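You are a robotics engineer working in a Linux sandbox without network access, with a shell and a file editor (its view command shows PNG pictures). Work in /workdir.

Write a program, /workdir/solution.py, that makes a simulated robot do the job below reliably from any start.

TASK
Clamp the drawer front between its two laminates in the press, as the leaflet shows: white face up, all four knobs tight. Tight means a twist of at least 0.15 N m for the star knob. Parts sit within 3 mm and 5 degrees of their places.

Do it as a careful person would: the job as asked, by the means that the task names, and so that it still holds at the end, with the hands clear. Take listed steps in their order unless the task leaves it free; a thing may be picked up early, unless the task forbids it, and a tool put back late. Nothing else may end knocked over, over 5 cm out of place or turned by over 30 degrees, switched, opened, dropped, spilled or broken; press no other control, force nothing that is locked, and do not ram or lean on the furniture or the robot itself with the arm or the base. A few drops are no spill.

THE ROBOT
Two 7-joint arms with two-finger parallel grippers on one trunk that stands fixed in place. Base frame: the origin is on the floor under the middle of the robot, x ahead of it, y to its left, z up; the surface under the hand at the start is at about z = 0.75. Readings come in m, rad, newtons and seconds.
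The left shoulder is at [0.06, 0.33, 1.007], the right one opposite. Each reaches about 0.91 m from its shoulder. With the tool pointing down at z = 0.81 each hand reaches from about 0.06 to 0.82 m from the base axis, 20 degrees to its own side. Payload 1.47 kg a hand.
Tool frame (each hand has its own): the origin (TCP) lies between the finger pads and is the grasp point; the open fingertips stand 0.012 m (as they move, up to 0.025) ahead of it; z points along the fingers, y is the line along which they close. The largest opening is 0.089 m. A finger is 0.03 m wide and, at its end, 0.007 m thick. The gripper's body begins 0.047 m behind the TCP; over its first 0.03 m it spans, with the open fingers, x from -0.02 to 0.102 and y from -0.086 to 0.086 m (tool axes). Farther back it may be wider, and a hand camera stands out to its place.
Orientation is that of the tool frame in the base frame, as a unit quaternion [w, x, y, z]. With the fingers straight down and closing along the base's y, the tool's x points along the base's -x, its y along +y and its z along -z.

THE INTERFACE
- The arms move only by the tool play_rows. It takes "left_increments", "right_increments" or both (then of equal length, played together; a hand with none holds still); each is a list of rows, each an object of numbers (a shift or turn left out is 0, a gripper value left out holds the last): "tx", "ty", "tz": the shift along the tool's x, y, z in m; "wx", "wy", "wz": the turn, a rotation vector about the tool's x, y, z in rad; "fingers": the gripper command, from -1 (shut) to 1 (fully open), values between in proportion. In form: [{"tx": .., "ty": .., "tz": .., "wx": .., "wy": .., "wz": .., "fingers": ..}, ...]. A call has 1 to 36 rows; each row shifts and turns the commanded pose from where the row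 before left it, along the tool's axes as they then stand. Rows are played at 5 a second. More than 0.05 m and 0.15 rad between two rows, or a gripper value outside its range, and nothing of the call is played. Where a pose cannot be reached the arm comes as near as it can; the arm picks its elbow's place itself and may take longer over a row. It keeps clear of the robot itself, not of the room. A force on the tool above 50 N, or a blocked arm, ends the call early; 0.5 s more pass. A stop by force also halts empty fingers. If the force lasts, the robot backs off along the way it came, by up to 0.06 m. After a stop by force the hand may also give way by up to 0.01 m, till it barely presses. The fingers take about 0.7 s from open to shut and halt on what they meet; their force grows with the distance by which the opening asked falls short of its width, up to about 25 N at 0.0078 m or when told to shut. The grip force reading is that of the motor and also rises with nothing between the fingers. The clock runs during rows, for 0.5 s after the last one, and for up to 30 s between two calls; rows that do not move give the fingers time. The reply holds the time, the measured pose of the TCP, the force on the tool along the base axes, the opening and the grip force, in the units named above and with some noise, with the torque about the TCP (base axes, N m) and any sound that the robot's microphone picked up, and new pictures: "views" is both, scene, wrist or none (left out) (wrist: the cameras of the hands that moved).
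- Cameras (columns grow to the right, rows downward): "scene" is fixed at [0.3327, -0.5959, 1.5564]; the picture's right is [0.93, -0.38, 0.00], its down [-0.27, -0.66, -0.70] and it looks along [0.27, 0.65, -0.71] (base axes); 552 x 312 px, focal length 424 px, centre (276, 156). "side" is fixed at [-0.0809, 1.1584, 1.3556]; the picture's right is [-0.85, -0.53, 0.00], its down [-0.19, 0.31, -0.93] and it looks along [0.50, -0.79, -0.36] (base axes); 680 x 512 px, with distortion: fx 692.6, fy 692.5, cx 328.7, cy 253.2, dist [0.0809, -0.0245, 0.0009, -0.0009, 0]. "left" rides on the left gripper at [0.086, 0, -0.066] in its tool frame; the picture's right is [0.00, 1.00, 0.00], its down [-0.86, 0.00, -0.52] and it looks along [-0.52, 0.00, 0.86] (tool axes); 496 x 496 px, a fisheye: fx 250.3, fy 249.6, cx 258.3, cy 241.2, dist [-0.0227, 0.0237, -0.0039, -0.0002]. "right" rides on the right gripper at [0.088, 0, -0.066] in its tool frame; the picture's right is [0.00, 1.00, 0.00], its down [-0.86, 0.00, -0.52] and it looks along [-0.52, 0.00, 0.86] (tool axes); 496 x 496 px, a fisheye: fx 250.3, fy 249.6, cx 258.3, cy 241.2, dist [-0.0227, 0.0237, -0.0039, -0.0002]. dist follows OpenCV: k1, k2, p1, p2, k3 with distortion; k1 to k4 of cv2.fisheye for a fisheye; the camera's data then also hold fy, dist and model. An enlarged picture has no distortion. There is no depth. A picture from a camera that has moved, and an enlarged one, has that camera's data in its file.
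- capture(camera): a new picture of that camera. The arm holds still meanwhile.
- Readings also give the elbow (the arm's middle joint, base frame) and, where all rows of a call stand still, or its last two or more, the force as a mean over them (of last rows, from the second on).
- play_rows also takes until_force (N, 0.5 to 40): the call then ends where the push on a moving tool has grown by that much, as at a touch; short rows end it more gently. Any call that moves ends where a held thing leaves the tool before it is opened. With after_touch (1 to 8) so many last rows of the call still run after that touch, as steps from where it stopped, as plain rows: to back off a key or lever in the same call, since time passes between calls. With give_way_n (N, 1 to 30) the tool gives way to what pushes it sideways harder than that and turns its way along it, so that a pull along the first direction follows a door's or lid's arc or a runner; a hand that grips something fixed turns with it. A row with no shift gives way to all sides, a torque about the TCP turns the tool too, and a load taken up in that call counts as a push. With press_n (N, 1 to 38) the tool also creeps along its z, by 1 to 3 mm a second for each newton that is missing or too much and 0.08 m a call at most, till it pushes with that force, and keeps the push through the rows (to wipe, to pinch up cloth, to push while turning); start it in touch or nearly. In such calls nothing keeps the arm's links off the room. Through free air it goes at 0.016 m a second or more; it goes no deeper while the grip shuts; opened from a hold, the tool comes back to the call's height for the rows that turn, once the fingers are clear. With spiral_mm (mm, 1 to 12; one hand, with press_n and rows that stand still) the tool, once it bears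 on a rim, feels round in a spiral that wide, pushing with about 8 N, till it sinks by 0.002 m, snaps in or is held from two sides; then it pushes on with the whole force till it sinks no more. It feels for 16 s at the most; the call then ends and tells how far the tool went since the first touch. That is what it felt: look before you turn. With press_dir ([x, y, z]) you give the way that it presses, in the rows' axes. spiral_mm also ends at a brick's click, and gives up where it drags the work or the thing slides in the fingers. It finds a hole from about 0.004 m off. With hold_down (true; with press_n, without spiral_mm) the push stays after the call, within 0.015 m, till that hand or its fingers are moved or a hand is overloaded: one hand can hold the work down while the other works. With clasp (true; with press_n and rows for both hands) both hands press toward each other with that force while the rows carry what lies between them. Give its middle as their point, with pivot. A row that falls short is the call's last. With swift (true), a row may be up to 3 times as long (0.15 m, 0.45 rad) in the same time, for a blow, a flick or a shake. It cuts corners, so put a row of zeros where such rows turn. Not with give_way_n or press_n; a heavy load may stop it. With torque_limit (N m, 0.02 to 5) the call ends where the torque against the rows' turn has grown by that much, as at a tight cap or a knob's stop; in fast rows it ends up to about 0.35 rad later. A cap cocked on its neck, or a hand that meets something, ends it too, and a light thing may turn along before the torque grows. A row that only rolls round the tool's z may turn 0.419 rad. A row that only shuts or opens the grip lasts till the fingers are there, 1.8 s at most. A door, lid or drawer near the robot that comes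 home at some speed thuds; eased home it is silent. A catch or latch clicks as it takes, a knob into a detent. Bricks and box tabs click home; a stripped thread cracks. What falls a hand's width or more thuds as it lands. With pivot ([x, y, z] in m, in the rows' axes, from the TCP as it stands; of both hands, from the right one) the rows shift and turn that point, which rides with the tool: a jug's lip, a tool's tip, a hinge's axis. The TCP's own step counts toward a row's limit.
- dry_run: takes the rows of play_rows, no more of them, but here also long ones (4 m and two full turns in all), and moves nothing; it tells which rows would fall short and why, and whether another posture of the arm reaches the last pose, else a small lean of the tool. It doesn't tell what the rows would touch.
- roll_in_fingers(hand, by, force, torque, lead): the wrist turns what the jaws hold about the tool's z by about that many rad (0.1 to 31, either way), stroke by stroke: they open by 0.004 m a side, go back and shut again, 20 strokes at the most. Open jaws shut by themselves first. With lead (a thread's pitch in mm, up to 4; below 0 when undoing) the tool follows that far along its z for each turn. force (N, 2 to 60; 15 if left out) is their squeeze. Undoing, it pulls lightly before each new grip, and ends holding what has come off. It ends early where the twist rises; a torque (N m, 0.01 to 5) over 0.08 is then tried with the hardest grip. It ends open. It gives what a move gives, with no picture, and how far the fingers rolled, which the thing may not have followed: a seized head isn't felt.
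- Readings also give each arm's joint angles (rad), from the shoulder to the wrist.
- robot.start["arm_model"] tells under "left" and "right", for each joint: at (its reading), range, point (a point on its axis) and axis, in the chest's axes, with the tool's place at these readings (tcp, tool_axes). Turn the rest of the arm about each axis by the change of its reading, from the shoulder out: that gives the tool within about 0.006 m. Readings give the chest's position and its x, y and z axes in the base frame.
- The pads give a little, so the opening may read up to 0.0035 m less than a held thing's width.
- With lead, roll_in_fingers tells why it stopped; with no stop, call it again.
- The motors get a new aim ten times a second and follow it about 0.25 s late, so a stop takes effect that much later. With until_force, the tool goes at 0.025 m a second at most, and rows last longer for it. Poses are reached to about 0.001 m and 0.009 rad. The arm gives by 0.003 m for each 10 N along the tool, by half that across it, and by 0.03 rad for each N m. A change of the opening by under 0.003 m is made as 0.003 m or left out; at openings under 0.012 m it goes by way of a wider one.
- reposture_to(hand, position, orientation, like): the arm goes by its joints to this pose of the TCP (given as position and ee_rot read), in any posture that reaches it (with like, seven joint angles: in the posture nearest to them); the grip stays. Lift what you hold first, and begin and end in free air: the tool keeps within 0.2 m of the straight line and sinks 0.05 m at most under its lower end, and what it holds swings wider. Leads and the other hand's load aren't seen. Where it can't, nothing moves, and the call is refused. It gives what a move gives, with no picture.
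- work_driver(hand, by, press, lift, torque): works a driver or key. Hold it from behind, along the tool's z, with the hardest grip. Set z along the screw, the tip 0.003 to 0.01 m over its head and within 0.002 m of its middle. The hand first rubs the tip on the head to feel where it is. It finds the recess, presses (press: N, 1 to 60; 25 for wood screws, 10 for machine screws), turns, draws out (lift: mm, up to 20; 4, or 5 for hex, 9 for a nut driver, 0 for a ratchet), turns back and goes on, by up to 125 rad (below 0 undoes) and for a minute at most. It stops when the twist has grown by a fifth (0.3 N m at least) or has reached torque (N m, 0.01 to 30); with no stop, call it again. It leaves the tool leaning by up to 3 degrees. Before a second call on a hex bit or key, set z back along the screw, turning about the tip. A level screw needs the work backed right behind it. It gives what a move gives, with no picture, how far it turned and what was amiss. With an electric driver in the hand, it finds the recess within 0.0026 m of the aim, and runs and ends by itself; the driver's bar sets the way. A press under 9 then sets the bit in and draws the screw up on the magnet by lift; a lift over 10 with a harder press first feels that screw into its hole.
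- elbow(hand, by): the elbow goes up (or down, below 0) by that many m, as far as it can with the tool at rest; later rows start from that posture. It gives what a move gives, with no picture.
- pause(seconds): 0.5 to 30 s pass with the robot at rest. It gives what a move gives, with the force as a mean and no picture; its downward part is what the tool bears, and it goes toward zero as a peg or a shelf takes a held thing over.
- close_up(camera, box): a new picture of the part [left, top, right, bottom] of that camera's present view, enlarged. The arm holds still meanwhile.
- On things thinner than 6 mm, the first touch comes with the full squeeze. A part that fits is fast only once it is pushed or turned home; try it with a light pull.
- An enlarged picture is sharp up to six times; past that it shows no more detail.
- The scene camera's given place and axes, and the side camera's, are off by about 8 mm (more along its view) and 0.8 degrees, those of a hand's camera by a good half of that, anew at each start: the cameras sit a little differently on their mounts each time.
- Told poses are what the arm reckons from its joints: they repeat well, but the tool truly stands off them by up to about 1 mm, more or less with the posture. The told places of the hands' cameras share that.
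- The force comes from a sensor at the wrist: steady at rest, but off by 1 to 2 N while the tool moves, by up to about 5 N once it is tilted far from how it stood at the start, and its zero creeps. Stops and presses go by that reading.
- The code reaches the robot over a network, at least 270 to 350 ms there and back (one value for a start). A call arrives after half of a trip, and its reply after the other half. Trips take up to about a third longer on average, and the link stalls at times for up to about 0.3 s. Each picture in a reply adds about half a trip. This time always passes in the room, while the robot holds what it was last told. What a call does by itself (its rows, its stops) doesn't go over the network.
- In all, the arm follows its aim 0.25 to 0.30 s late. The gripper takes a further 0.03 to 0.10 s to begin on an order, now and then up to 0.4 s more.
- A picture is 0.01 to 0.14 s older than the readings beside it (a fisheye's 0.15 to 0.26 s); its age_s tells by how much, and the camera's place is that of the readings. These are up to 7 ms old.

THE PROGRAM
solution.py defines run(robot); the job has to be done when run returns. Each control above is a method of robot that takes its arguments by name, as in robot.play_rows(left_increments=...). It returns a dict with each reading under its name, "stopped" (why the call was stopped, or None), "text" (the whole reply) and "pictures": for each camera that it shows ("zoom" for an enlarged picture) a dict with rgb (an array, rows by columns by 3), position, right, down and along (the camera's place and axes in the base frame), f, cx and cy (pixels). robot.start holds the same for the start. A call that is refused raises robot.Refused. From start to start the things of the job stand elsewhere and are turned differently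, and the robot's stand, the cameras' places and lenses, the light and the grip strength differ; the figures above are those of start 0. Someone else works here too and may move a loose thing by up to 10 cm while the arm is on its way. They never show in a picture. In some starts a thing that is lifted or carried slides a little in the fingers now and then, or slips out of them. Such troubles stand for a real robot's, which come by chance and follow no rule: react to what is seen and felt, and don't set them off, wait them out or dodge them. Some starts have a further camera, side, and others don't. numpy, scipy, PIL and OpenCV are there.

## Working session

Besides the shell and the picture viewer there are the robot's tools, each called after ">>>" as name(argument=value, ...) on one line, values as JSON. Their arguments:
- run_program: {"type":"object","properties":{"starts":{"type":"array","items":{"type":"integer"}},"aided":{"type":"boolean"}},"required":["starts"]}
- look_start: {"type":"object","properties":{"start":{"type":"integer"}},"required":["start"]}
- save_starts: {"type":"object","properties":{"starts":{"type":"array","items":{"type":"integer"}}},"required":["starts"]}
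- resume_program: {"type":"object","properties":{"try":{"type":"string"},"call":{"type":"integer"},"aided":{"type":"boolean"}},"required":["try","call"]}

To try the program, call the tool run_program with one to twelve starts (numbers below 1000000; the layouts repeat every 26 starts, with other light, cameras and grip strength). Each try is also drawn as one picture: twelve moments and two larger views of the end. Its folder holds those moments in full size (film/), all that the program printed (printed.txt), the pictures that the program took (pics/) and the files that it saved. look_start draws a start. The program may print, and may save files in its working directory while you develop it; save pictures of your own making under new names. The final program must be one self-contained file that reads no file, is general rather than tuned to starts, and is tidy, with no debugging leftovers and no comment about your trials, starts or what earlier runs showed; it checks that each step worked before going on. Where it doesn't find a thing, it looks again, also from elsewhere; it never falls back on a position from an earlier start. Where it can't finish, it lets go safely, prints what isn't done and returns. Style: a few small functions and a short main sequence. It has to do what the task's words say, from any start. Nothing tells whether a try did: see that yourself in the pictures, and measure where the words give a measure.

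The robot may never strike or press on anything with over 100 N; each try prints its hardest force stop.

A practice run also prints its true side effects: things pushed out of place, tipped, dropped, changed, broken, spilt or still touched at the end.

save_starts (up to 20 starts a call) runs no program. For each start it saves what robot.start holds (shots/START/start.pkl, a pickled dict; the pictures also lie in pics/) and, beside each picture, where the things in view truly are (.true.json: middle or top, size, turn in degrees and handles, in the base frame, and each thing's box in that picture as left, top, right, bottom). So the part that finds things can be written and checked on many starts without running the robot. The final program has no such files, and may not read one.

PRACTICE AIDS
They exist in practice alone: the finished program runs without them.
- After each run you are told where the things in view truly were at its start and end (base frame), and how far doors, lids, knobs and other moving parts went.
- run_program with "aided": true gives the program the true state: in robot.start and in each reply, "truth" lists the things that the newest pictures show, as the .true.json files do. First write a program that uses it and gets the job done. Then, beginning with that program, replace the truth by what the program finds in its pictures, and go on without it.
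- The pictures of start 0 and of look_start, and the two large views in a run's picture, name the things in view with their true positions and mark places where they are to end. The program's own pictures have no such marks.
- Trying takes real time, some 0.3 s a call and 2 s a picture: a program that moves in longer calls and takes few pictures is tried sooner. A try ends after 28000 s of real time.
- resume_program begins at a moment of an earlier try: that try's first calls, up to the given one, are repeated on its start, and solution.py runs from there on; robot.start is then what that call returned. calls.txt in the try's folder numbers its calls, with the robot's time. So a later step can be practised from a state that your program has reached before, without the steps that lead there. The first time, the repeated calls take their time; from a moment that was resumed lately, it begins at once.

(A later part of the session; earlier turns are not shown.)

>>> run_program(starts=[53,54,55,56,57,61,62,63,66,69,70,73])

```text
start 53: the program ran to its end; ended at 772 s after 354 calls; force stops 0; side effects: none; picture: runs/017_start53/film.png
truly, at the start (base frame, m): brown backing laminate middle [0.605, 0.225, 0.779], turned 0.0 degrees; plywood drawer front middle [0.605, 0.311, 0.785], turned 0.0 degrees; white face laminate middle [0.605, 0.397, 0.779], turned 0.0 degrees; red pressing block middle [0.605, -0.095, 0.787], turned 0.0 degrees; clamping bar middle [0.692, -0.165, 0.777], turned -173.0 degrees; clamping bar middle [0.605, -0.221, 0.777], turned 0.0 degrees; steel spacer middle [0.479, -0.222, 0.773], turned 2.0 degrees; steel spacer middle [0.64, -0.266, 0.773], turned 123.0 degrees; steel spacer middle [0.8, -0.197,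 0.773], turned -157.0 degrees; steel spacer middle [0.679, -0.336, 0.755], turned -22.0 degrees; star knob middle [0.725, 0.17, 0.779], turned -90.0 degrees; star knob middle [0.725, 0.1, 0.779], turned -90.0 degrees; star knob middle [0.725, 0.03, 0.779], turned -90.0 degrees; star knob middle [0.725, -0.04, 0.779], turned -90.0 degrees; laminate press middle [0.595, 0.065, 0.823], turned -90.0 degrees; laminate chip middle [0.39, -0.215, 0.751], turned -30.0 degrees
truly, at the end (base frame, m): brown backing laminate middle [0.594, 0.066, 0.801], turned -90.0 degrees; plywood drawer front middle [0.594, 0.065, 0.809], turned -90.0 degrees; white face laminate middle [0.594, 0.066, 0.817], turned -90.0 degrees; red pressing block middle [0.594, 0.065, 0.827], turned 90.0 degrees; clamping bar middle [0.594, 0.111, 0.845], turned -179.0 degrees; clamping bar middle [0.594, 0.02, 0.845], turned 0.0 degrees; steel spacer middle [0.546, 0.021, 0.859], turned 7.0 degrees; steel spacer middle [0.642, 0.02, 0.859], turned 152.0 degrees; steel spacer middle [0.641, 0.111, 0.859], turned -142.0 degrees; steel spacer middle [0.546, 0.111, 0.859], turned 112.0 degrees; star knob middle [0.642, 0.02, 0.881], turned -46.0 degrees; star knob middle [0.546, 0.021, 0.881], turned -30.0 degrees; star knob middle [0.642, 0.11, 0.881], turned -105.0 degrees; star knob middle [0.546, 0.111, 0.881], turned -75.0 degrees; laminate press middle [0.594, 0.065, 0.823], turned -90.0 degrees; press kit board middle [0.719, 0.065, 0.764], turned -90.0 degrees
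truly, parts that move: grinder pad turns from 0 (shut) to 360 (open) degrees: 0 at the start, 0 to 0 on the way, 0 at the end
real 1220

start 54: the program ran to its end; ended at 330 s after 132 calls; force stops 0; side effects: none; picture: runs/017_start54/film.png
truly, at the start (base frame, m): brown backing laminate middle [0.605, 0.275, 0.779], turned 0.0 degrees; plywood drawer front middle [0.605, 0.361, 0.785], turned 0.0 degrees; white face laminate middle [0.605, 0.447, 0.779], turned 0.0 degrees; red pressing block middle [0.605, -0.045, 0.787], turned 0.0 degrees; clamping bar middle [0.605, -0.117, 0.777], turned 0.0 degrees; clamping bar middle [0.605, -0.171, 0.777], turned 0.0 degrees; steel spacer middle [0.528, -0.271, 0.755], turned 31.0 degrees; steel spacer middle [0.792, -0.196, 0.773], turned -163.0 degrees; steel spacer middle [0.62, -0.217, 0.773], turned 2.0 degrees; steel spacer middle [0.712, -0.169, 0.773], turned 151.0 degrees; star knob middle [0.725, 0.22, 0.779], turned -90.0 degrees; star knob middle [0.725, 0.15, 0.779], turned -90.0 degrees; star knob middle [0.709, 0.086, 0.779], turned 147.0 degrees; star knob middle [0.725, 0.01, 0.779], turned -90.0 degrees; laminate chip middle [0.39, -0.165, 0.751], turned -30.0 degrees; laminate press middle [0.595, 0.115, 0.823], turned -90.0 degrees
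truly, at the end (base frame, m): brown backing laminate middle [0.595, 0.115, 0.801], turned -90.0 degrees; plywood drawer front middle [0.595, 0.114, 0.809], turned -90.0 degrees; white face laminate middle [0.597, 0.124, 0.823], turned -91.0 degrees; red pressing block middle [0.605, -0.045, 0.787], turned 0.0 degrees; clamping bar middle [0.605, -0.117, 0.777], turned 0.0 degrees; clamping bar middle [0.605, -0.171, 0.777], turned 0.0 degrees; steel spacer middle [0.528, -0.271, 0.755], turned 31.0 degrees; steel spacer middle [0.792, -0.196, 0.773], turned -163.0 degrees; steel spacer middle [0.62, -0.217, 0.773], turned 2.0 degrees; steel spacer middle [0.712, -0.169, 0.773], turned 151.0 degrees; star knob middle [0.725, 0.22, 0.779], turned -90.0 degrees; star knob middle [0.725, 0.15, 0.779], turned -90.0 degrees; star knob middle [0.709, 0.086, 0.779], turned 147.0 degrees; star knob middle [0.725, 0.01, 0.779], turned -90.0 degrees; laminate press middle [0.595, 0.115, 0.823], turned -90.0 degrees; press kit board middle [0.72, 0.115, 0.764], turned -90.0 degrees
truly, parts that move: grinder pad turns from 0 (shut) to 360 (open) degrees: 0 at the start, 0 to 0 on the way, 0 at the end
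Trying again: the left arm was stopped: stopped in row 18 (left hand): the held thing left the tool; the commanded pose is now the measured one.
UNFINISHED the left arm was stopped: stopped in row 18 (left hand): the held thing left the tool; the commanded pose is now the measured one 2
real 613

start 55: the program ran to its end; ended at 689 s after 334 calls; force stops 0; side effects: lp knob3 is still touched; picture: runs/017_start55/film.png
truly, at the start (base frame, m): brown backing laminate middle [0.605, 0.275, 0.779], turned 0.0 degrees; plywood drawer front middle [0.605, 0.361, 0.785], turned 0.0 degrees; white face laminate middle [0.605, 0.447, 0.779], turned 0.0 degrees; red pressing block middle [0.605, -0.045, 0.787], turned 0.0 degrees; clamping bar middle [0.605, -0.117, 0.777], turned 0.0 degrees; clamping bar middle [0.703, -0.181, 0.777], turned 173.0 degrees; steel spacer middle [0.486, -0.201, 0.773], turned 88.0 degrees; steel spacer middle [0.755, -0.23, 0.773], turned -3.0 degrees; steel spacer middle [0.595, -0.16, 0.773], turned 141.0 degrees; steel spacer middle [0.674, -0.251, 0.773], turned -37.0 degrees; star knob middle [0.725, 0.22, 0.779], turned -90.0 degrees; star knob middle [0.725, 0.15, 0.779], turned -90.0 degrees; star knob middle [0.725, 0.08, 0.779], turned -90.0 degrees; star knob middle [0.725, 0.01, 0.779], turned -90.0 degrees; laminate chip middle [0.39, -0.165, 0.751], turned -30.0 degrees; laminate press middle [0.595, 0.115, 0.823], turned -90.0 degrees
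truly, at the end (base frame, m): brown backing laminate middle [0.595, 0.115, 0.801], turned -90.0 degrees; plywood drawer front middle [0.595, 0.115, 0.809], turned -90.0 degrees; white face laminate middle [0.594, 0.115, 0.817], turned -90.0 degrees; red pressing block middle [0.594, 0.115, 0.827], turned -90.0 degrees; clamping bar middle [0.596, 0.069, 0.845], turned 0.0 degrees; clamping bar middle [0.594, 0.161, 0.845], turned -180.0 degrees; steel spacer middle [0.548, 0.07, 0.859], turned 113.0 degrees; steel spacer middle [0.642, 0.16, 0.859], turned 21.0 degrees; steel spacer middle [0.644, 0.069, 0.859], turned 156.0 degrees; steel spacer middle [0.547, 0.16, 0.859], turned 9.0 degrees; star knob middle [0.643, 0.07, 0.881], turned -45.0 degrees; star knob middle [0.725, 0.15, 0.779], turned -90.0 degrees; star knob middle [0.547, 0.16, 0.881], turned -120.0 degrees; star knob middle [0.643, 0.16, 0.881], turned -76.0 degrees; press kit board middle [0.72, 0.115, 0.764], turned -90.0 degrees; press leaflet middle [0.866, 0.115, 0.901], turned -90.0 degrees
truly, parts that move: grinder pad turns from 0 (shut) to 360 (open) degrees: 0 at the start, 0 to 0 on the way, 0 at the end
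Trying again: the fingers met something on their way to the knob.
UNFINISHED the fingers met something on their way to the knob 13
real 1107

start 56: the program ran to its end; ended at 382 s after 167 calls; force stops 0; side effects: none; picture: runs/017_start56/film.png
truly, at the start (base frame, m): brown backing laminate middle [0.605, 0.225, 0.779], turned 0.0 degrees; plywood drawer front middle [0.605, 0.311, 0.785], turned 0.0 degrees; white face laminate middle [0.605, 0.397, 0.779], turned 0.0 degrees; red pressing block middle [0.605, -0.095, 0.787], turned 0.0 degrees; clamping bar middle [0.605, -0.167, 0.777], turned 0.0 degrees; clamping bar middle [0.754, -0.232, 0.777], turned -6.0 degrees; steel spacer middle [0.535, -0.23, 0.773], turned 127.0 degrees; steel spacer middle [0.603, -0.266, 0.773], turned -67.0 degrees; steel spacer middle [0.628, -0.338, 0.755], turned 82.0 degrees; steel spacer middle [0.577, -0.21, 0.773], turned -168.0 degrees; star knob middle [0.725, 0.17, 0.779], turned -90.0 degrees; star knob middle [0.725, 0.1, 0.779], turned -90.0 degrees; star knob middle [0.725, 0.03, 0.779], turned -90.0 degrees; star knob middle [0.725, -0.04, 0.779], turned -90.0 degrees; laminate press middle [0.595, 0.065, 0.823], turned -90.0 degrees; laminate chip middle [0.39, -0.215, 0.751], turned -30.0 degrees
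truly, at the end (base frame, m): brown backing laminate middle [0.595, 0.066, 0.801], turned -90.0 degrees; plywood drawer front middle [0.596, 0.065, 0.809], turned -90.0 degrees; white face laminate middle [0.596, 0.066, 0.817], turned -90.0 degrees; red pressing block middle [0.595, 0.065, 0.827], turned 90.0 degrees; clamping bar middle [0.605, -0.167, 0.777], turned 0.0 degrees; clamping bar middle [0.843, -0.246, 0.777], turned -6.0 degrees; steel spacer middle [0.535, -0.23, 0.773], turned 127.0 degrees; steel spacer middle [0.603, -0.266, 0.773], turned -67.0 degrees; steel spacer middle [0.628, -0.338, 0.755], turned 82.0 degrees; steel spacer middle [0.577, -0.21, 0.773], turned -168.0 degrees; star knob middle [0.725, 0.17, 0.779], turned -90.0 degrees; star knob middle [0.725, 0.1, 0.779], turned -90.0 degrees; star knob middle [0.725, 0.03, 0.779], turned -90.0 degrees; star knob middle [0.725, -0.04, 0.779], turned -90.0 degrees; used sanding disc middle [0.535, 0.555, 0.851], turned -90.0 degrees; grinder pad middle [0.535, 0.555, 0.844], turned to 0.0 degrees (shut 0.0, open 360.0)
truly, parts that move: grinder pad turns from 0 (shut) to 360 (open) degrees: 0 at the start, 0 to 0 on the way, 0 at the end
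Trying again: the fingers didn't get the bar.
UNFINISHED the fingers didn't get the bar 4
real 681

start 57: the program ran to its end; ended at 724 s after 335 calls; force stops 0; side effects: none; picture: runs/017_start57/film.png
truly, at the start (base frame, m): brown backing laminate middle [0.605, 0.275, 0.779], turned 0.0 degrees; plywood drawer front middle [0.605, 0.361, 0.785], turned 0.0 degrees; white face laminate middle [0.605, 0.447, 0.779], turned 0.0 degrees; red pressing block middle [0.605, -0.045, 0.787], turned 0.0 degrees; clamping bar middle [0.605, -0.117, 0.777], turned 0.0 degrees; clamping bar middle [0.77, -0.203, 0.777], turned -44.0 degrees; steel spacer middle [0.456, -0.187, 0.755], turned -177.0 degrees; steel spacer middle [0.58, -0.181, 0.773], turned -64.0 degrees; steel spacer middle [0.611, -0.227, 0.773], turned -36.0 degrees; steel spacer middle [0.683, -0.198, 0.773], turned -54.0 degrees; star knob middle [0.725, 0.22, 0.779], turned -90.0 degrees; star knob middle [0.725, 0.15, 0.779], turned -90.0 degrees; star knob middle [0.705, 0.078, 0.779], turned 79.0 degrees; star knob middle [0.725, 0.01, 0.779], turned -90.0 degrees; laminate chip middle [0.39, -0.165, 0.751], turned -30.0 degrees; laminate press middle [0.595, 0.115, 0.823], turned -90.0 degrees
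truly, at the end (base frame, m): brown backing laminate middle [0.595, 0.115, 0.801], turned -90.0 degrees; plywood drawer front middle [0.596, 0.114, 0.809], turned -90.0 degrees; white face laminate middle [0.596, 0.115, 0.817], turned -90.0 degrees; red pressing block middle [0.596, 0.115, 0.827], turned -90.0 degrees; clamping bar middle [0.596, 0.07, 0.845], turned 0.0 degrees; clamping bar middle [0.596, 0.159, 0.845], turned 0.0 degrees; steel spacer middle [0.548, 0.07, 0.859], turned -113.0 degrees; steel spacer middle [0.643, 0.07, 0.859], turned -47.0 degrees; steel spacer middle [0.548, 0.159, 0.859], turned -22.0 degrees; steel spacer middle [0.643, 0.159, 0.859], turned -23.0 degrees; star knob middle [0.643, 0.07, 0.881], turned -45.0 degrees; star knob middle [0.547, 0.07, 0.881], turned -29.0 degrees; star knob middle [0.547, 0.16, 0.881], turned -135.0 degrees; star knob middle [0.643, 0.16, 0.881], turned -75.0 degrees; laminate press middle [0.595, 0.115, 0.823], turned -90.0 degrees; press kit board middle [0.72, 0.115, 0.764], turned -90.0 degrees
truly, parts that move: grinder pad turns from 0 (shut) to 360 (open) degrees: 0 at the start, 0 to 0 on the way, 0 at the end
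real 1169

start 61: the program ran to its end; ended at 665 s after 316 calls; force stops 0; side effects: none; picture: runs/017_start61/film.png
truly, at the start (base frame, m): brown backing laminate middle [0.605, 0.275, 0.779], turned 0.0 degrees; plywood drawer front middle [0.605, 0.361, 0.785], turned 0.0 degrees; white face laminate middle [0.605, 0.447, 0.779], turned 0.0 degrees; red pressing block middle [0.605, -0.045, 0.787], turned 0.0 degrees; clamping bar middle [0.605, -0.117, 0.777], turned 0.0 degrees; clamping bar middle [0.605, -0.171, 0.777], turned 0.0 degrees; steel spacer middle [0.51, -0.187, 0.773], turned -141.0 degrees; steel spacer middle [0.638, -0.208, 0.773], turned 173.0 degrees; steel spacer middle [0.705, -0.22, 0.773], turned -150.0 degrees; steel spacer middle [0.72, -0.178, 0.773], turned -87.0 degrees; star knob middle [0.725, 0.22, 0.779], turned -90.0 degrees; star knob middle [0.725, 0.15, 0.779], turned -90.0 degrees; star knob middle [0.725, 0.08, 0.779], turned -90.0 degrees; star knob middle [0.725, 0.01, 0.779], turned -90.0 degrees; laminate press middle [0.595, 0.115, 0.823], turned -90.0 degrees; press kit board middle [0.72, 0.115, 0.764], turned -90.0 degrees
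truly, at the end (base frame, m): brown backing laminate middle [0.595, 0.115, 0.801], turned -90.0 degrees; plywood drawer front middle [0.595, 0.115, 0.809], turned -90.0 degrees; white face laminate middle [0.595, 0.115, 0.817], turned -90.0 degrees; red pressing block middle [0.595, 0.115, 0.827], turned -90.0 degrees; clamping bar middle [0.596, 0.159, 0.845], turned 0.0 degrees; clamping bar middle [0.594, 0.07, 0.845], turned 1.0 degrees; steel spacer middle [0.548, 0.071, 0.859], turned -112.0 degrees; steel spacer middle [0.642, 0.07, 0.859], turned -171.0 degrees; steel spacer middle [0.547, 0.16, 0.859], turned -112.0 degrees; steel spacer middle [0.643, 0.16, 0.859], turned -68.0 degrees; star knob middle [0.725, 0.22, 0.779], turned -90.0 degrees; star knob middle [0.725, 0.15, 0.779], turned -90.0 degrees; star knob middle [0.547, 0.16, 0.881], turned -120.0 degrees; star knob middle [0.643, 0.16, 0.881], turned -76.0 degrees; press kit board middle [0.72, 0.115, 0.764], turned -90.0 degrees; press leaflet middle [0.866, 0.115, 0.901], turned -90.0 degrees
truly, parts that move: grinder pad turns from 0 (shut) to 360 (open) degrees: 0 at the start, 0 to 0 on the way, 0 at the end
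Trying again: the knob needs another grasp.
UNFINISHED the knob needs another grasp 12
real 1099

start 62: the program ran to its end; ended at 580 s after 258 calls; force stops 0; side effects: none; picture: runs/017_start62/film.png
truly, at the start (base frame, m): brown backing laminate middle [0.605, 0.375, 0.779], turned 0.0 degrees; plywood drawer front middle [0.605, 0.461, 0.785], turned 0.0 degrees; white face laminate middle [0.605, 0.547, 0.779], turned 0.0 degrees; red pressing block middle [0.605, 0.055, 0.787], turned 0.0 degrees; clamping bar middle [0.605, -0.017, 0.777], turned 0.0 degrees; clamping bar middle [0.605, -0.071, 0.777], turned 0.0 degrees; steel spacer middle [0.464, -0.116, 0.755], turned 63.0 degrees; steel spacer middle [0.626, -0.152, 0.773], turned 167.0 degrees; steel spacer middle [0.733, -0.057, 0.773], turned 128.0 degrees; steel spacer middle [0.568, -0.154, 0.773], turned -65.0 degrees; star knob middle [0.725, 0.32, 0.779], turned -90.0 degrees; star knob middle [0.725, 0.25, 0.779], turned -90.0 degrees; star knob middle [0.725, 0.18, 0.779], turned -90.0 degrees; star knob middle [0.725, 0.11, 0.779], turned -90.0 degrees; laminate chip middle [0.39, -0.065, 0.751], turned -30.0 degrees; laminate press middle [0.595, 0.215, 0.823], turned -90.0 degrees
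truly, at the end (base frame, m): brown backing laminate middle [0.594, 0.215, 0.801], turned -90.0 degrees; plywood drawer front middle [0.595, 0.215, 0.809], turned -90.0 degrees; white face laminate middle [0.595, 0.215, 0.817], turned -90.0 degrees; red pressing block middle [0.594, 0.215, 0.827], turned -90.0 degrees; clamping bar middle [0.594, 0.261, 0.845], turned 0.0 degrees; clamping bar middle [0.593, 0.17, 0.845], turned -1.0 degrees; steel spacer middle [0.464, -0.116, 0.755], turned 63.0 degrees; steel spacer middle [0.547, 0.259, 0.859], turned -157.0 degrees; steel spacer middle [0.642, 0.26, 0.859], turned 158.0 degrees; steel spacer middle [0.641, 0.17, 0.859], turned -36.0 degrees; star knob middle [0.725, 0.32, 0.779], turned -90.0 degrees; star knob middle [0.725, 0.25, 0.779], turned -90.0 degrees; star knob middle [0.725, 0.18, 0.779], turned -90.0 degrees; star knob middle [0.725, 0.11, 0.779], turned -90.0 degrees; laminate press middle [0.594, 0.215, 0.823], turned -90.0 degrees; press kit board middle [0.72, 0.215, 0.764], turned -90.0 degrees
truly, parts that move: grinder pad turns from 0 (shut) to 360 (open) degrees: 0 at the start, 0 to 0 on the way, 0 at the end
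Trying again: the left arm fell short.
UNFINISHED the left arm fell short 8
real 1008

start 63: the program ran to its end; ended at 726 s after 342 calls; force stops 0; side effects: none; picture: runs/017_start63/film.png
truly, at the start (base frame, m): brown backing laminate middle [0.605, 0.375, 0.779], turned 0.0 degrees; plywood drawer front middle [0.605, 0.461, 0.785], turned 0.0 degrees; white face laminate middle [0.605, 0.547, 0.779], turned 0.0 degrees; red pressing block middle [0.605, 0.055, 0.787], turned 0.0 degrees; clamping bar middle [0.605, -0.017, 0.777], turned 0.0 degrees; clamping bar middle [0.734, -0.128, 0.777], turned -88.0 degrees; steel spacer middle [0.556, -0.178, 0.755], turned 29.0 degrees; steel spacer middle [0.742, -0.032, 0.773], turned -139.0 degrees; steel spacer middle [0.664, -0.127, 0.773], turned -42.0 degrees; steel spacer middle [0.778, -0.087, 0.773], turned -174.0 degrees; star knob middle [0.725, 0.32, 0.779], turned -90.0 degrees; star knob middle [0.725, 0.25, 0.779], turned -90.0 degrees; star knob middle [0.71, 0.184, 0.779], turned 36.0 degrees; star knob middle [0.725, 0.11, 0.779], turned -90.0 degrees; laminate press middle [0.595, 0.215, 0.823], turned -90.0 degrees; laminate chip middle [0.39, -0.065, 0.751], turned -30.0 degrees
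truly, at the end (base frame, m): brown backing laminate middle [0.595, 0.215, 0.801], turned -90.0 degrees; plywood drawer front middle [0.596, 0.215, 0.809], turned -90.0 degrees; white face laminate middle [0.595, 0.215, 0.817], turned -90.0 degrees; red pressing block middle [0.595, 0.215, 0.827], turned -90.0 degrees; clamping bar middle [0.594, 0.26, 0.845], turned 0.0 degrees; clamping bar middle [0.596, 0.17, 0.845], turned -180.0 degrees; steel spacer middle [0.548, 0.17, 0.859], turned 98.0 degrees; steel spacer middle [0.548, 0.26, 0.859], turned -123.0 degrees; steel spacer middle [0.644, 0.17, 0.859], turned -13.0 degrees; steel spacer middle [0.643, 0.259, 0.859], turned -146.0 degrees; star knob middle [0.547, 0.17, 0.881], turned -165.0 degrees; star knob middle [0.547, 0.26, 0.881], turned 120.0 degrees; star knob middle [0.643, 0.17, 0.881], turned 150.0 degrees; star knob middle [0.643, 0.26, 0.881], turned -75.0 degrees; laminate press middle [0.595, 0.215, 0.823], turned -90.0 degrees; press kit board middle [0.72, 0.215, 0.764], turned -90.0 degrees
truly, parts that move: grinder pad turns from 0 (shut) to 360 (open) degrees: 0 at the start, 0 to 0 on the way, 0 at the end
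real 1114

start 66: the program ran to its end; ended at 323 s after 128 calls; force stops 0; side effects: none; picture: runs/017_start66/film.png
truly, at the start (base frame, m): brown backing laminate middle [0.605, 0.175, 0.779], turned 0.0 degrees; plywood drawer front middle [0.605, 0.261, 0.785], turned 0.0 degrees; white face laminate middle [0.605, 0.347, 0.779], turned 0.0 degrees; red pressing block middle [0.605, -0.145, 0.787], turned 0.0 degrees; clamping bar middle [0.605, -0.217, 0.777], turned 0.0 degrees; clamping bar middle [0.641, -0.315, 0.777], turned 97.0 degrees; steel spacer middle [0.507, -0.389, 0.755], turned 173.0 degrees; steel spacer middle [0.795, -0.274, 0.773], turned -3.0 degrees; steel spacer middle [0.727, -0.267, 0.773], turned -81.0 degrees; steel spacer middle [0.744, -0.308, 0.773], turned 109.0 degrees; star knob middle [0.725, 0.12, 0.779], turned -90.0 degrees; star knob middle [0.725, 0.05, 0.779], turned -90.0 degrees; star knob middle [0.725, -0.02, 0.779], turned -90.0 degrees; star knob middle [0.725, -0.09, 0.779], turned -90.0 degrees; laminate press middle [0.595, 0.015, 0.823], turned -90.0 degrees; laminate chip middle [0.39, -0.265, 0.751], turned -30.0 degrees
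truly, at the end (base frame, m): brown backing laminate middle [0.595, 0.015, 0.801], turned -90.0 degrees; plywood drawer front middle [0.595, 0.015, 0.809], turned -90.0 degrees; white face laminate middle [0.594, 0.015, 0.817], turned -90.0 degrees; red pressing block middle [0.605, -0.145, 0.787], turned 0.0 degrees; clamping bar middle [0.605, -0.217, 0.777], turned 0.0 degrees; clamping bar middle [0.641, -0.315, 0.777], turned 97.0 degrees; steel spacer middle [0.507, -0.389, 0.755], turned 173.0 degrees; steel spacer middle [0.795, -0.274, 0.773], turned -3.0 degrees; steel spacer middle [0.727, -0.267, 0.773], turned -81.0 degrees; steel spacer middle [0.744, -0.308, 0.773], turned 109.0 degrees; star knob middle [0.725, 0.12, 0.779], turned -90.0 degrees; star knob middle [0.725, 0.05, 0.779], turned -90.0 degrees; star knob middle [0.725, -0.02, 0.779], turned -90.0 degrees; star knob middle [0.725, -0.09, 0.779], turned -90.0 degrees; laminate press middle [0.595, 0.015, 0.823], turned -90.0 degrees; press kit board middle [0.72, 0.015, 0.764], turned -90.0 degrees
truly, parts that move: grinder pad turns from 0 (shut) to 360 (open) degrees: 0 at the start, 0 to 0 on the way, 0 at the end
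Trying again: the left arm was stopped: stopped in row 4 (left hand): the held thing left the tool; the commanded pose is now the measured one.
UNFINISHED the left arm was stopped: stopped in row 4 (left hand): the held thing left the tool; the commanded pose is now the measured one 2
real 610

start 69: the program ran to its end; ended at 771 s after 319 calls; force stops 0; side effects: none; picture: runs/017_start69/film.png
truly, at the start (base frame, m): brown backing laminate middle [0.605, 0.175, 0.779], turned 0.0 degrees; plywood drawer front middle [0.605, 0.261, 0.785], turned 0.0 degrees; white face laminate middle [0.605, 0.347, 0.779], turned 0.0 degrees; red pressing block middle [0.605, -0.145, 0.787], turned 0.0 degrees; clamping bar middle [0.674, -0.208, 0.777], turned 6.0 degrees; clamping bar middle [0.605, -0.271, 0.777], turned 0.0 degrees; steel spacer middle [0.46, -0.278, 0.76], turned -73.0 degrees; steel spacer middle [0.623, -0.342, 0.773], turned -177.0 degrees; steel spacer middle [0.712, -0.254, 0.773], turned 80.0 degrees; steel spacer middle [0.768, -0.23, 0.773], turned 132.0 degrees; star knob middle [0.725, 0.12, 0.779], turned -90.0 degrees; star knob middle [0.725, 0.05, 0.779], turned -90.0 degrees; star knob middle [0.725, -0.02, 0.779], turned -90.0 degrees; star knob middle [0.725, -0.09, 0.779], turned -90.0 degrees; laminate press middle [0.595, 0.015, 0.823], turned -90.0 degrees; press kit board middle [0.72, 0.015, 0.764], turned -90.0 degrees
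truly, at the end (base frame, m): brown backing laminate middle [0.595, 0.015, 0.801], turned -90.0 degrees; plywood drawer front middle [0.596, 0.014, 0.809], turned -90.0 degrees; white face laminate middle [0.596, 0.015, 0.817], turned -90.0 degrees; red pressing block middle [0.596, 0.015, 0.827], turned 90.0 degrees; clamping bar middle [0.596, 0.059, 0.845], turned 0.0 degrees; clamping bar middle [0.595, -0.03, 0.845], turned -2.0 degrees; steel spacer middle [0.397, -0.051, 0.76], turned -45.0 degrees; steel spacer middle [0.643, -0.031, 0.859], turned -127.0 degrees; steel spacer middle [0.547, 0.06, 0.859], turned 113.0 degrees; steel spacer middle [0.643, 0.059, 0.859], turned 87.0 degrees; star knob middle [0.725, 0.12, 0.779], turned -90.0 degrees; star knob middle [0.725, 0.05, 0.779], turned -90.0 degrees; star knob middle [0.725, -0.02, 0.779], turned -90.0 degrees; star knob middle [0.725, -0.09, 0.779], turned -90.0 degrees; laminate press middle [0.595, 0.015, 0.823], turned -90.0 degrees; used sanding disc middle [0.535, 0.505, 0.851], turned -90.0 degrees
truly, parts that move: grinder pad turns from 0 (shut) to 360 (open) degrees: 0 at the start, 0 to 0 on the way, 0 at the end
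Trying again: the right arm was stopped: stopped in row 5 (right hand): the held thing left the tool; the commanded pose is now the measured one.
UNFINISHED the right arm was stopped: stopped in row 5 (right hand): the held thing left the tool; the commanded pose is now the measured one 9
real 1173

start 70: the program ran to its end; ended at 643 s after 280 calls; force stops 0; side effects: none; picture: runs/017_start70/film.png
truly, at the start (base frame, m): brown backing laminate middle [0.605, 0.325, 0.779], turned 0.0 degrees; plywood drawer front middle [0.605, 0.411, 0.785], turned 0.0 degrees; white face laminate middle [0.605, 0.497, 0.779], turned 0.0 degrees; red pressing block middle [0.605, 0.005, 0.787], turned 0.0 degrees; clamping bar middle [0.605, -0.067, 0.777], turned 0.0 degrees; clamping bar middle [0.753, -0.124, 0.777], turned -116.0 degrees; steel spacer middle [0.478, -0.228, 0.755], turned -123.0 degrees; steel spacer middle [0.603, -0.106, 0.773], turned 102.0 degrees; steel spacer middle [0.589, -0.147, 0.773], turned -95.0 degrees; steel spacer middle [0.674, -0.11, 0.773], turned -124.0 degrees; star knob middle [0.725, 0.27, 0.779], turned -90.0 degrees; star knob middle [0.725, 0.2, 0.779], turned -90.0 degrees; star knob middle [0.725, 0.13, 0.779], turned -90.0 degrees; star knob middle [0.725, 0.06, 0.779], turned -90.0 degrees; laminate chip middle [0.39, -0.115, 0.751], turned -30.0 degrees; laminate press middle [0.595, 0.165, 0.823], turned -90.0 degrees
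truly, at the end (base frame, m): brown backing laminate middle [0.595, 0.165, 0.801], turned -90.0 degrees; plywood drawer front middle [0.594, 0.164, 0.809], turned -90.0 degrees; white face laminate middle [0.594, 0.164, 0.817], turned -90.0 degrees; red pressing block middle [0.594, 0.164, 0.827], turned -90.0 degrees; clamping bar middle [0.593, 0.12, 0.845], turned 180.0 degrees; clamping bar middle [0.593, 0.21, 0.845], turned 180.0 degrees; steel spacer middle [0.478, -0.228, 0.755], turned -123.0 degrees; steel spacer middle [0.547, 0.209, 0.859], turned 112.0 degrees; steel spacer middle [0.642, 0.119, 0.859], turned -80.0 degrees; steel spacer middle [0.642, 0.209, 0.859], turned -127.0 degrees; star knob middle [0.725, 0.27, 0.779], turned -90.0 degrees; star knob middle [0.725, 0.2, 0.779], turned -90.0 degrees; star knob middle [0.725, 0.13, 0.779], turned -90.0 degrees; star knob middle [0.725, 0.06, 0.779], turned -90.0 degrees; laminate press middle [0.595, 0.164, 0.823], turned -90.0 degrees; press kit board middle [0.72, 0.165, 0.764], turned -90.0 degrees
truly, parts that move: grinder pad turns from 0 (shut) to 360 (open) degrees: 0 at the start, 0 to 0 on the way, 0 at the end
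Trying again: the left arm fell short.
UNFINISHED the left arm fell short 8
real 1089

start 73: the program ran to its end; ended at 668 s after 296 calls; force stops 0; side effects: lp spacer2 is still touched; picture: runs/017_start73/film.png
truly, at the start (base frame, m): brown backing laminate middle [0.605, 0.325, 0.779], turned 0.0 degrees; plywood drawer front middle [0.605, 0.411, 0.785], turned 0.0 degrees; white face laminate middle [0.605, 0.497, 0.779], turned 0.0 degrees; red pressing block middle [0.605, 0.005, 0.787], turned 0.0 degrees; clamping bar middle [0.605, -0.067, 0.777], turned 0.0 degrees; clamping bar middle [0.738, -0.094, 0.777], turned -84.0 degrees; steel spacer middle [0.458, -0.196, 0.755], turned -71.0 degrees; steel spacer middle [0.599, -0.145, 0.773], turned 167.0 degrees; steel spacer middle [0.656, -0.221, 0.76], turned -9.0 degrees; steel spacer middle [0.673, -0.203, 0.773], turned -109.0 degrees; star knob middle [0.725, 0.27, 0.779], turned -90.0 degrees; star knob middle [0.725, 0.2, 0.779], turned -90.0 degrees; star knob middle [0.725, 0.13, 0.779], turned -90.0 degrees; star knob middle [0.705, 0.073, 0.779], turned 7.0 degrees; laminate press middle [0.595, 0.165, 0.823], turned -90.0 degrees; laminate chip middle [0.39, -0.115, 0.751], turned -30.0 degrees
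truly, at the end (base frame, m): brown backing laminate middle [0.596, 0.165, 0.801], turned -90.0 degrees; plywood drawer front middle [0.596, 0.165, 0.809], turned -90.0 degrees; white face laminate middle [0.596, 0.165, 0.817], turned -90.0 degrees; red pressing block middle [0.596, 0.165, 0.827], turned -90.0 degrees; clamping bar middle [0.597, 0.211, 0.845], turned 0.0 degrees; clamping bar middle [0.596, 0.119, 0.845], turned 0.0 degrees; steel spacer middle [0.644, 0.12, 0.859], turned -83.0 degrees; steel spacer middle [0.548, 0.21, 0.859], turned -173.0 degrees; steel spacer middle [0.433, 0.095, 0.926], turned -24.0 degrees; steel spacer middle [0.644, 0.211, 0.859], turned -95.0 degrees; star knob middle [0.725, 0.27, 0.779], turned -90.0 degrees; star knob middle [0.725, 0.2, 0.779], turned -90.0 degrees; star knob middle [0.725, 0.13, 0.779], turned -90.0 degrees; star knob middle [0.705, 0.073, 0.779], turned 7.0 degrees; laminate press middle [0.596, 0.165, 0.823], turned -90.0 degrees; laminate chip middle [0.39, -0.115, 0.751], turned -30.0 degrees
truly, parts that move: grinder pad turns from 0 (shut) to 360 (open) degrees: 0 at the start, 0 to 0 on the way, 0 at the end
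Trying again: the right arm fell short.
UNFINISHED the right arm fell short 9
real 1063
```

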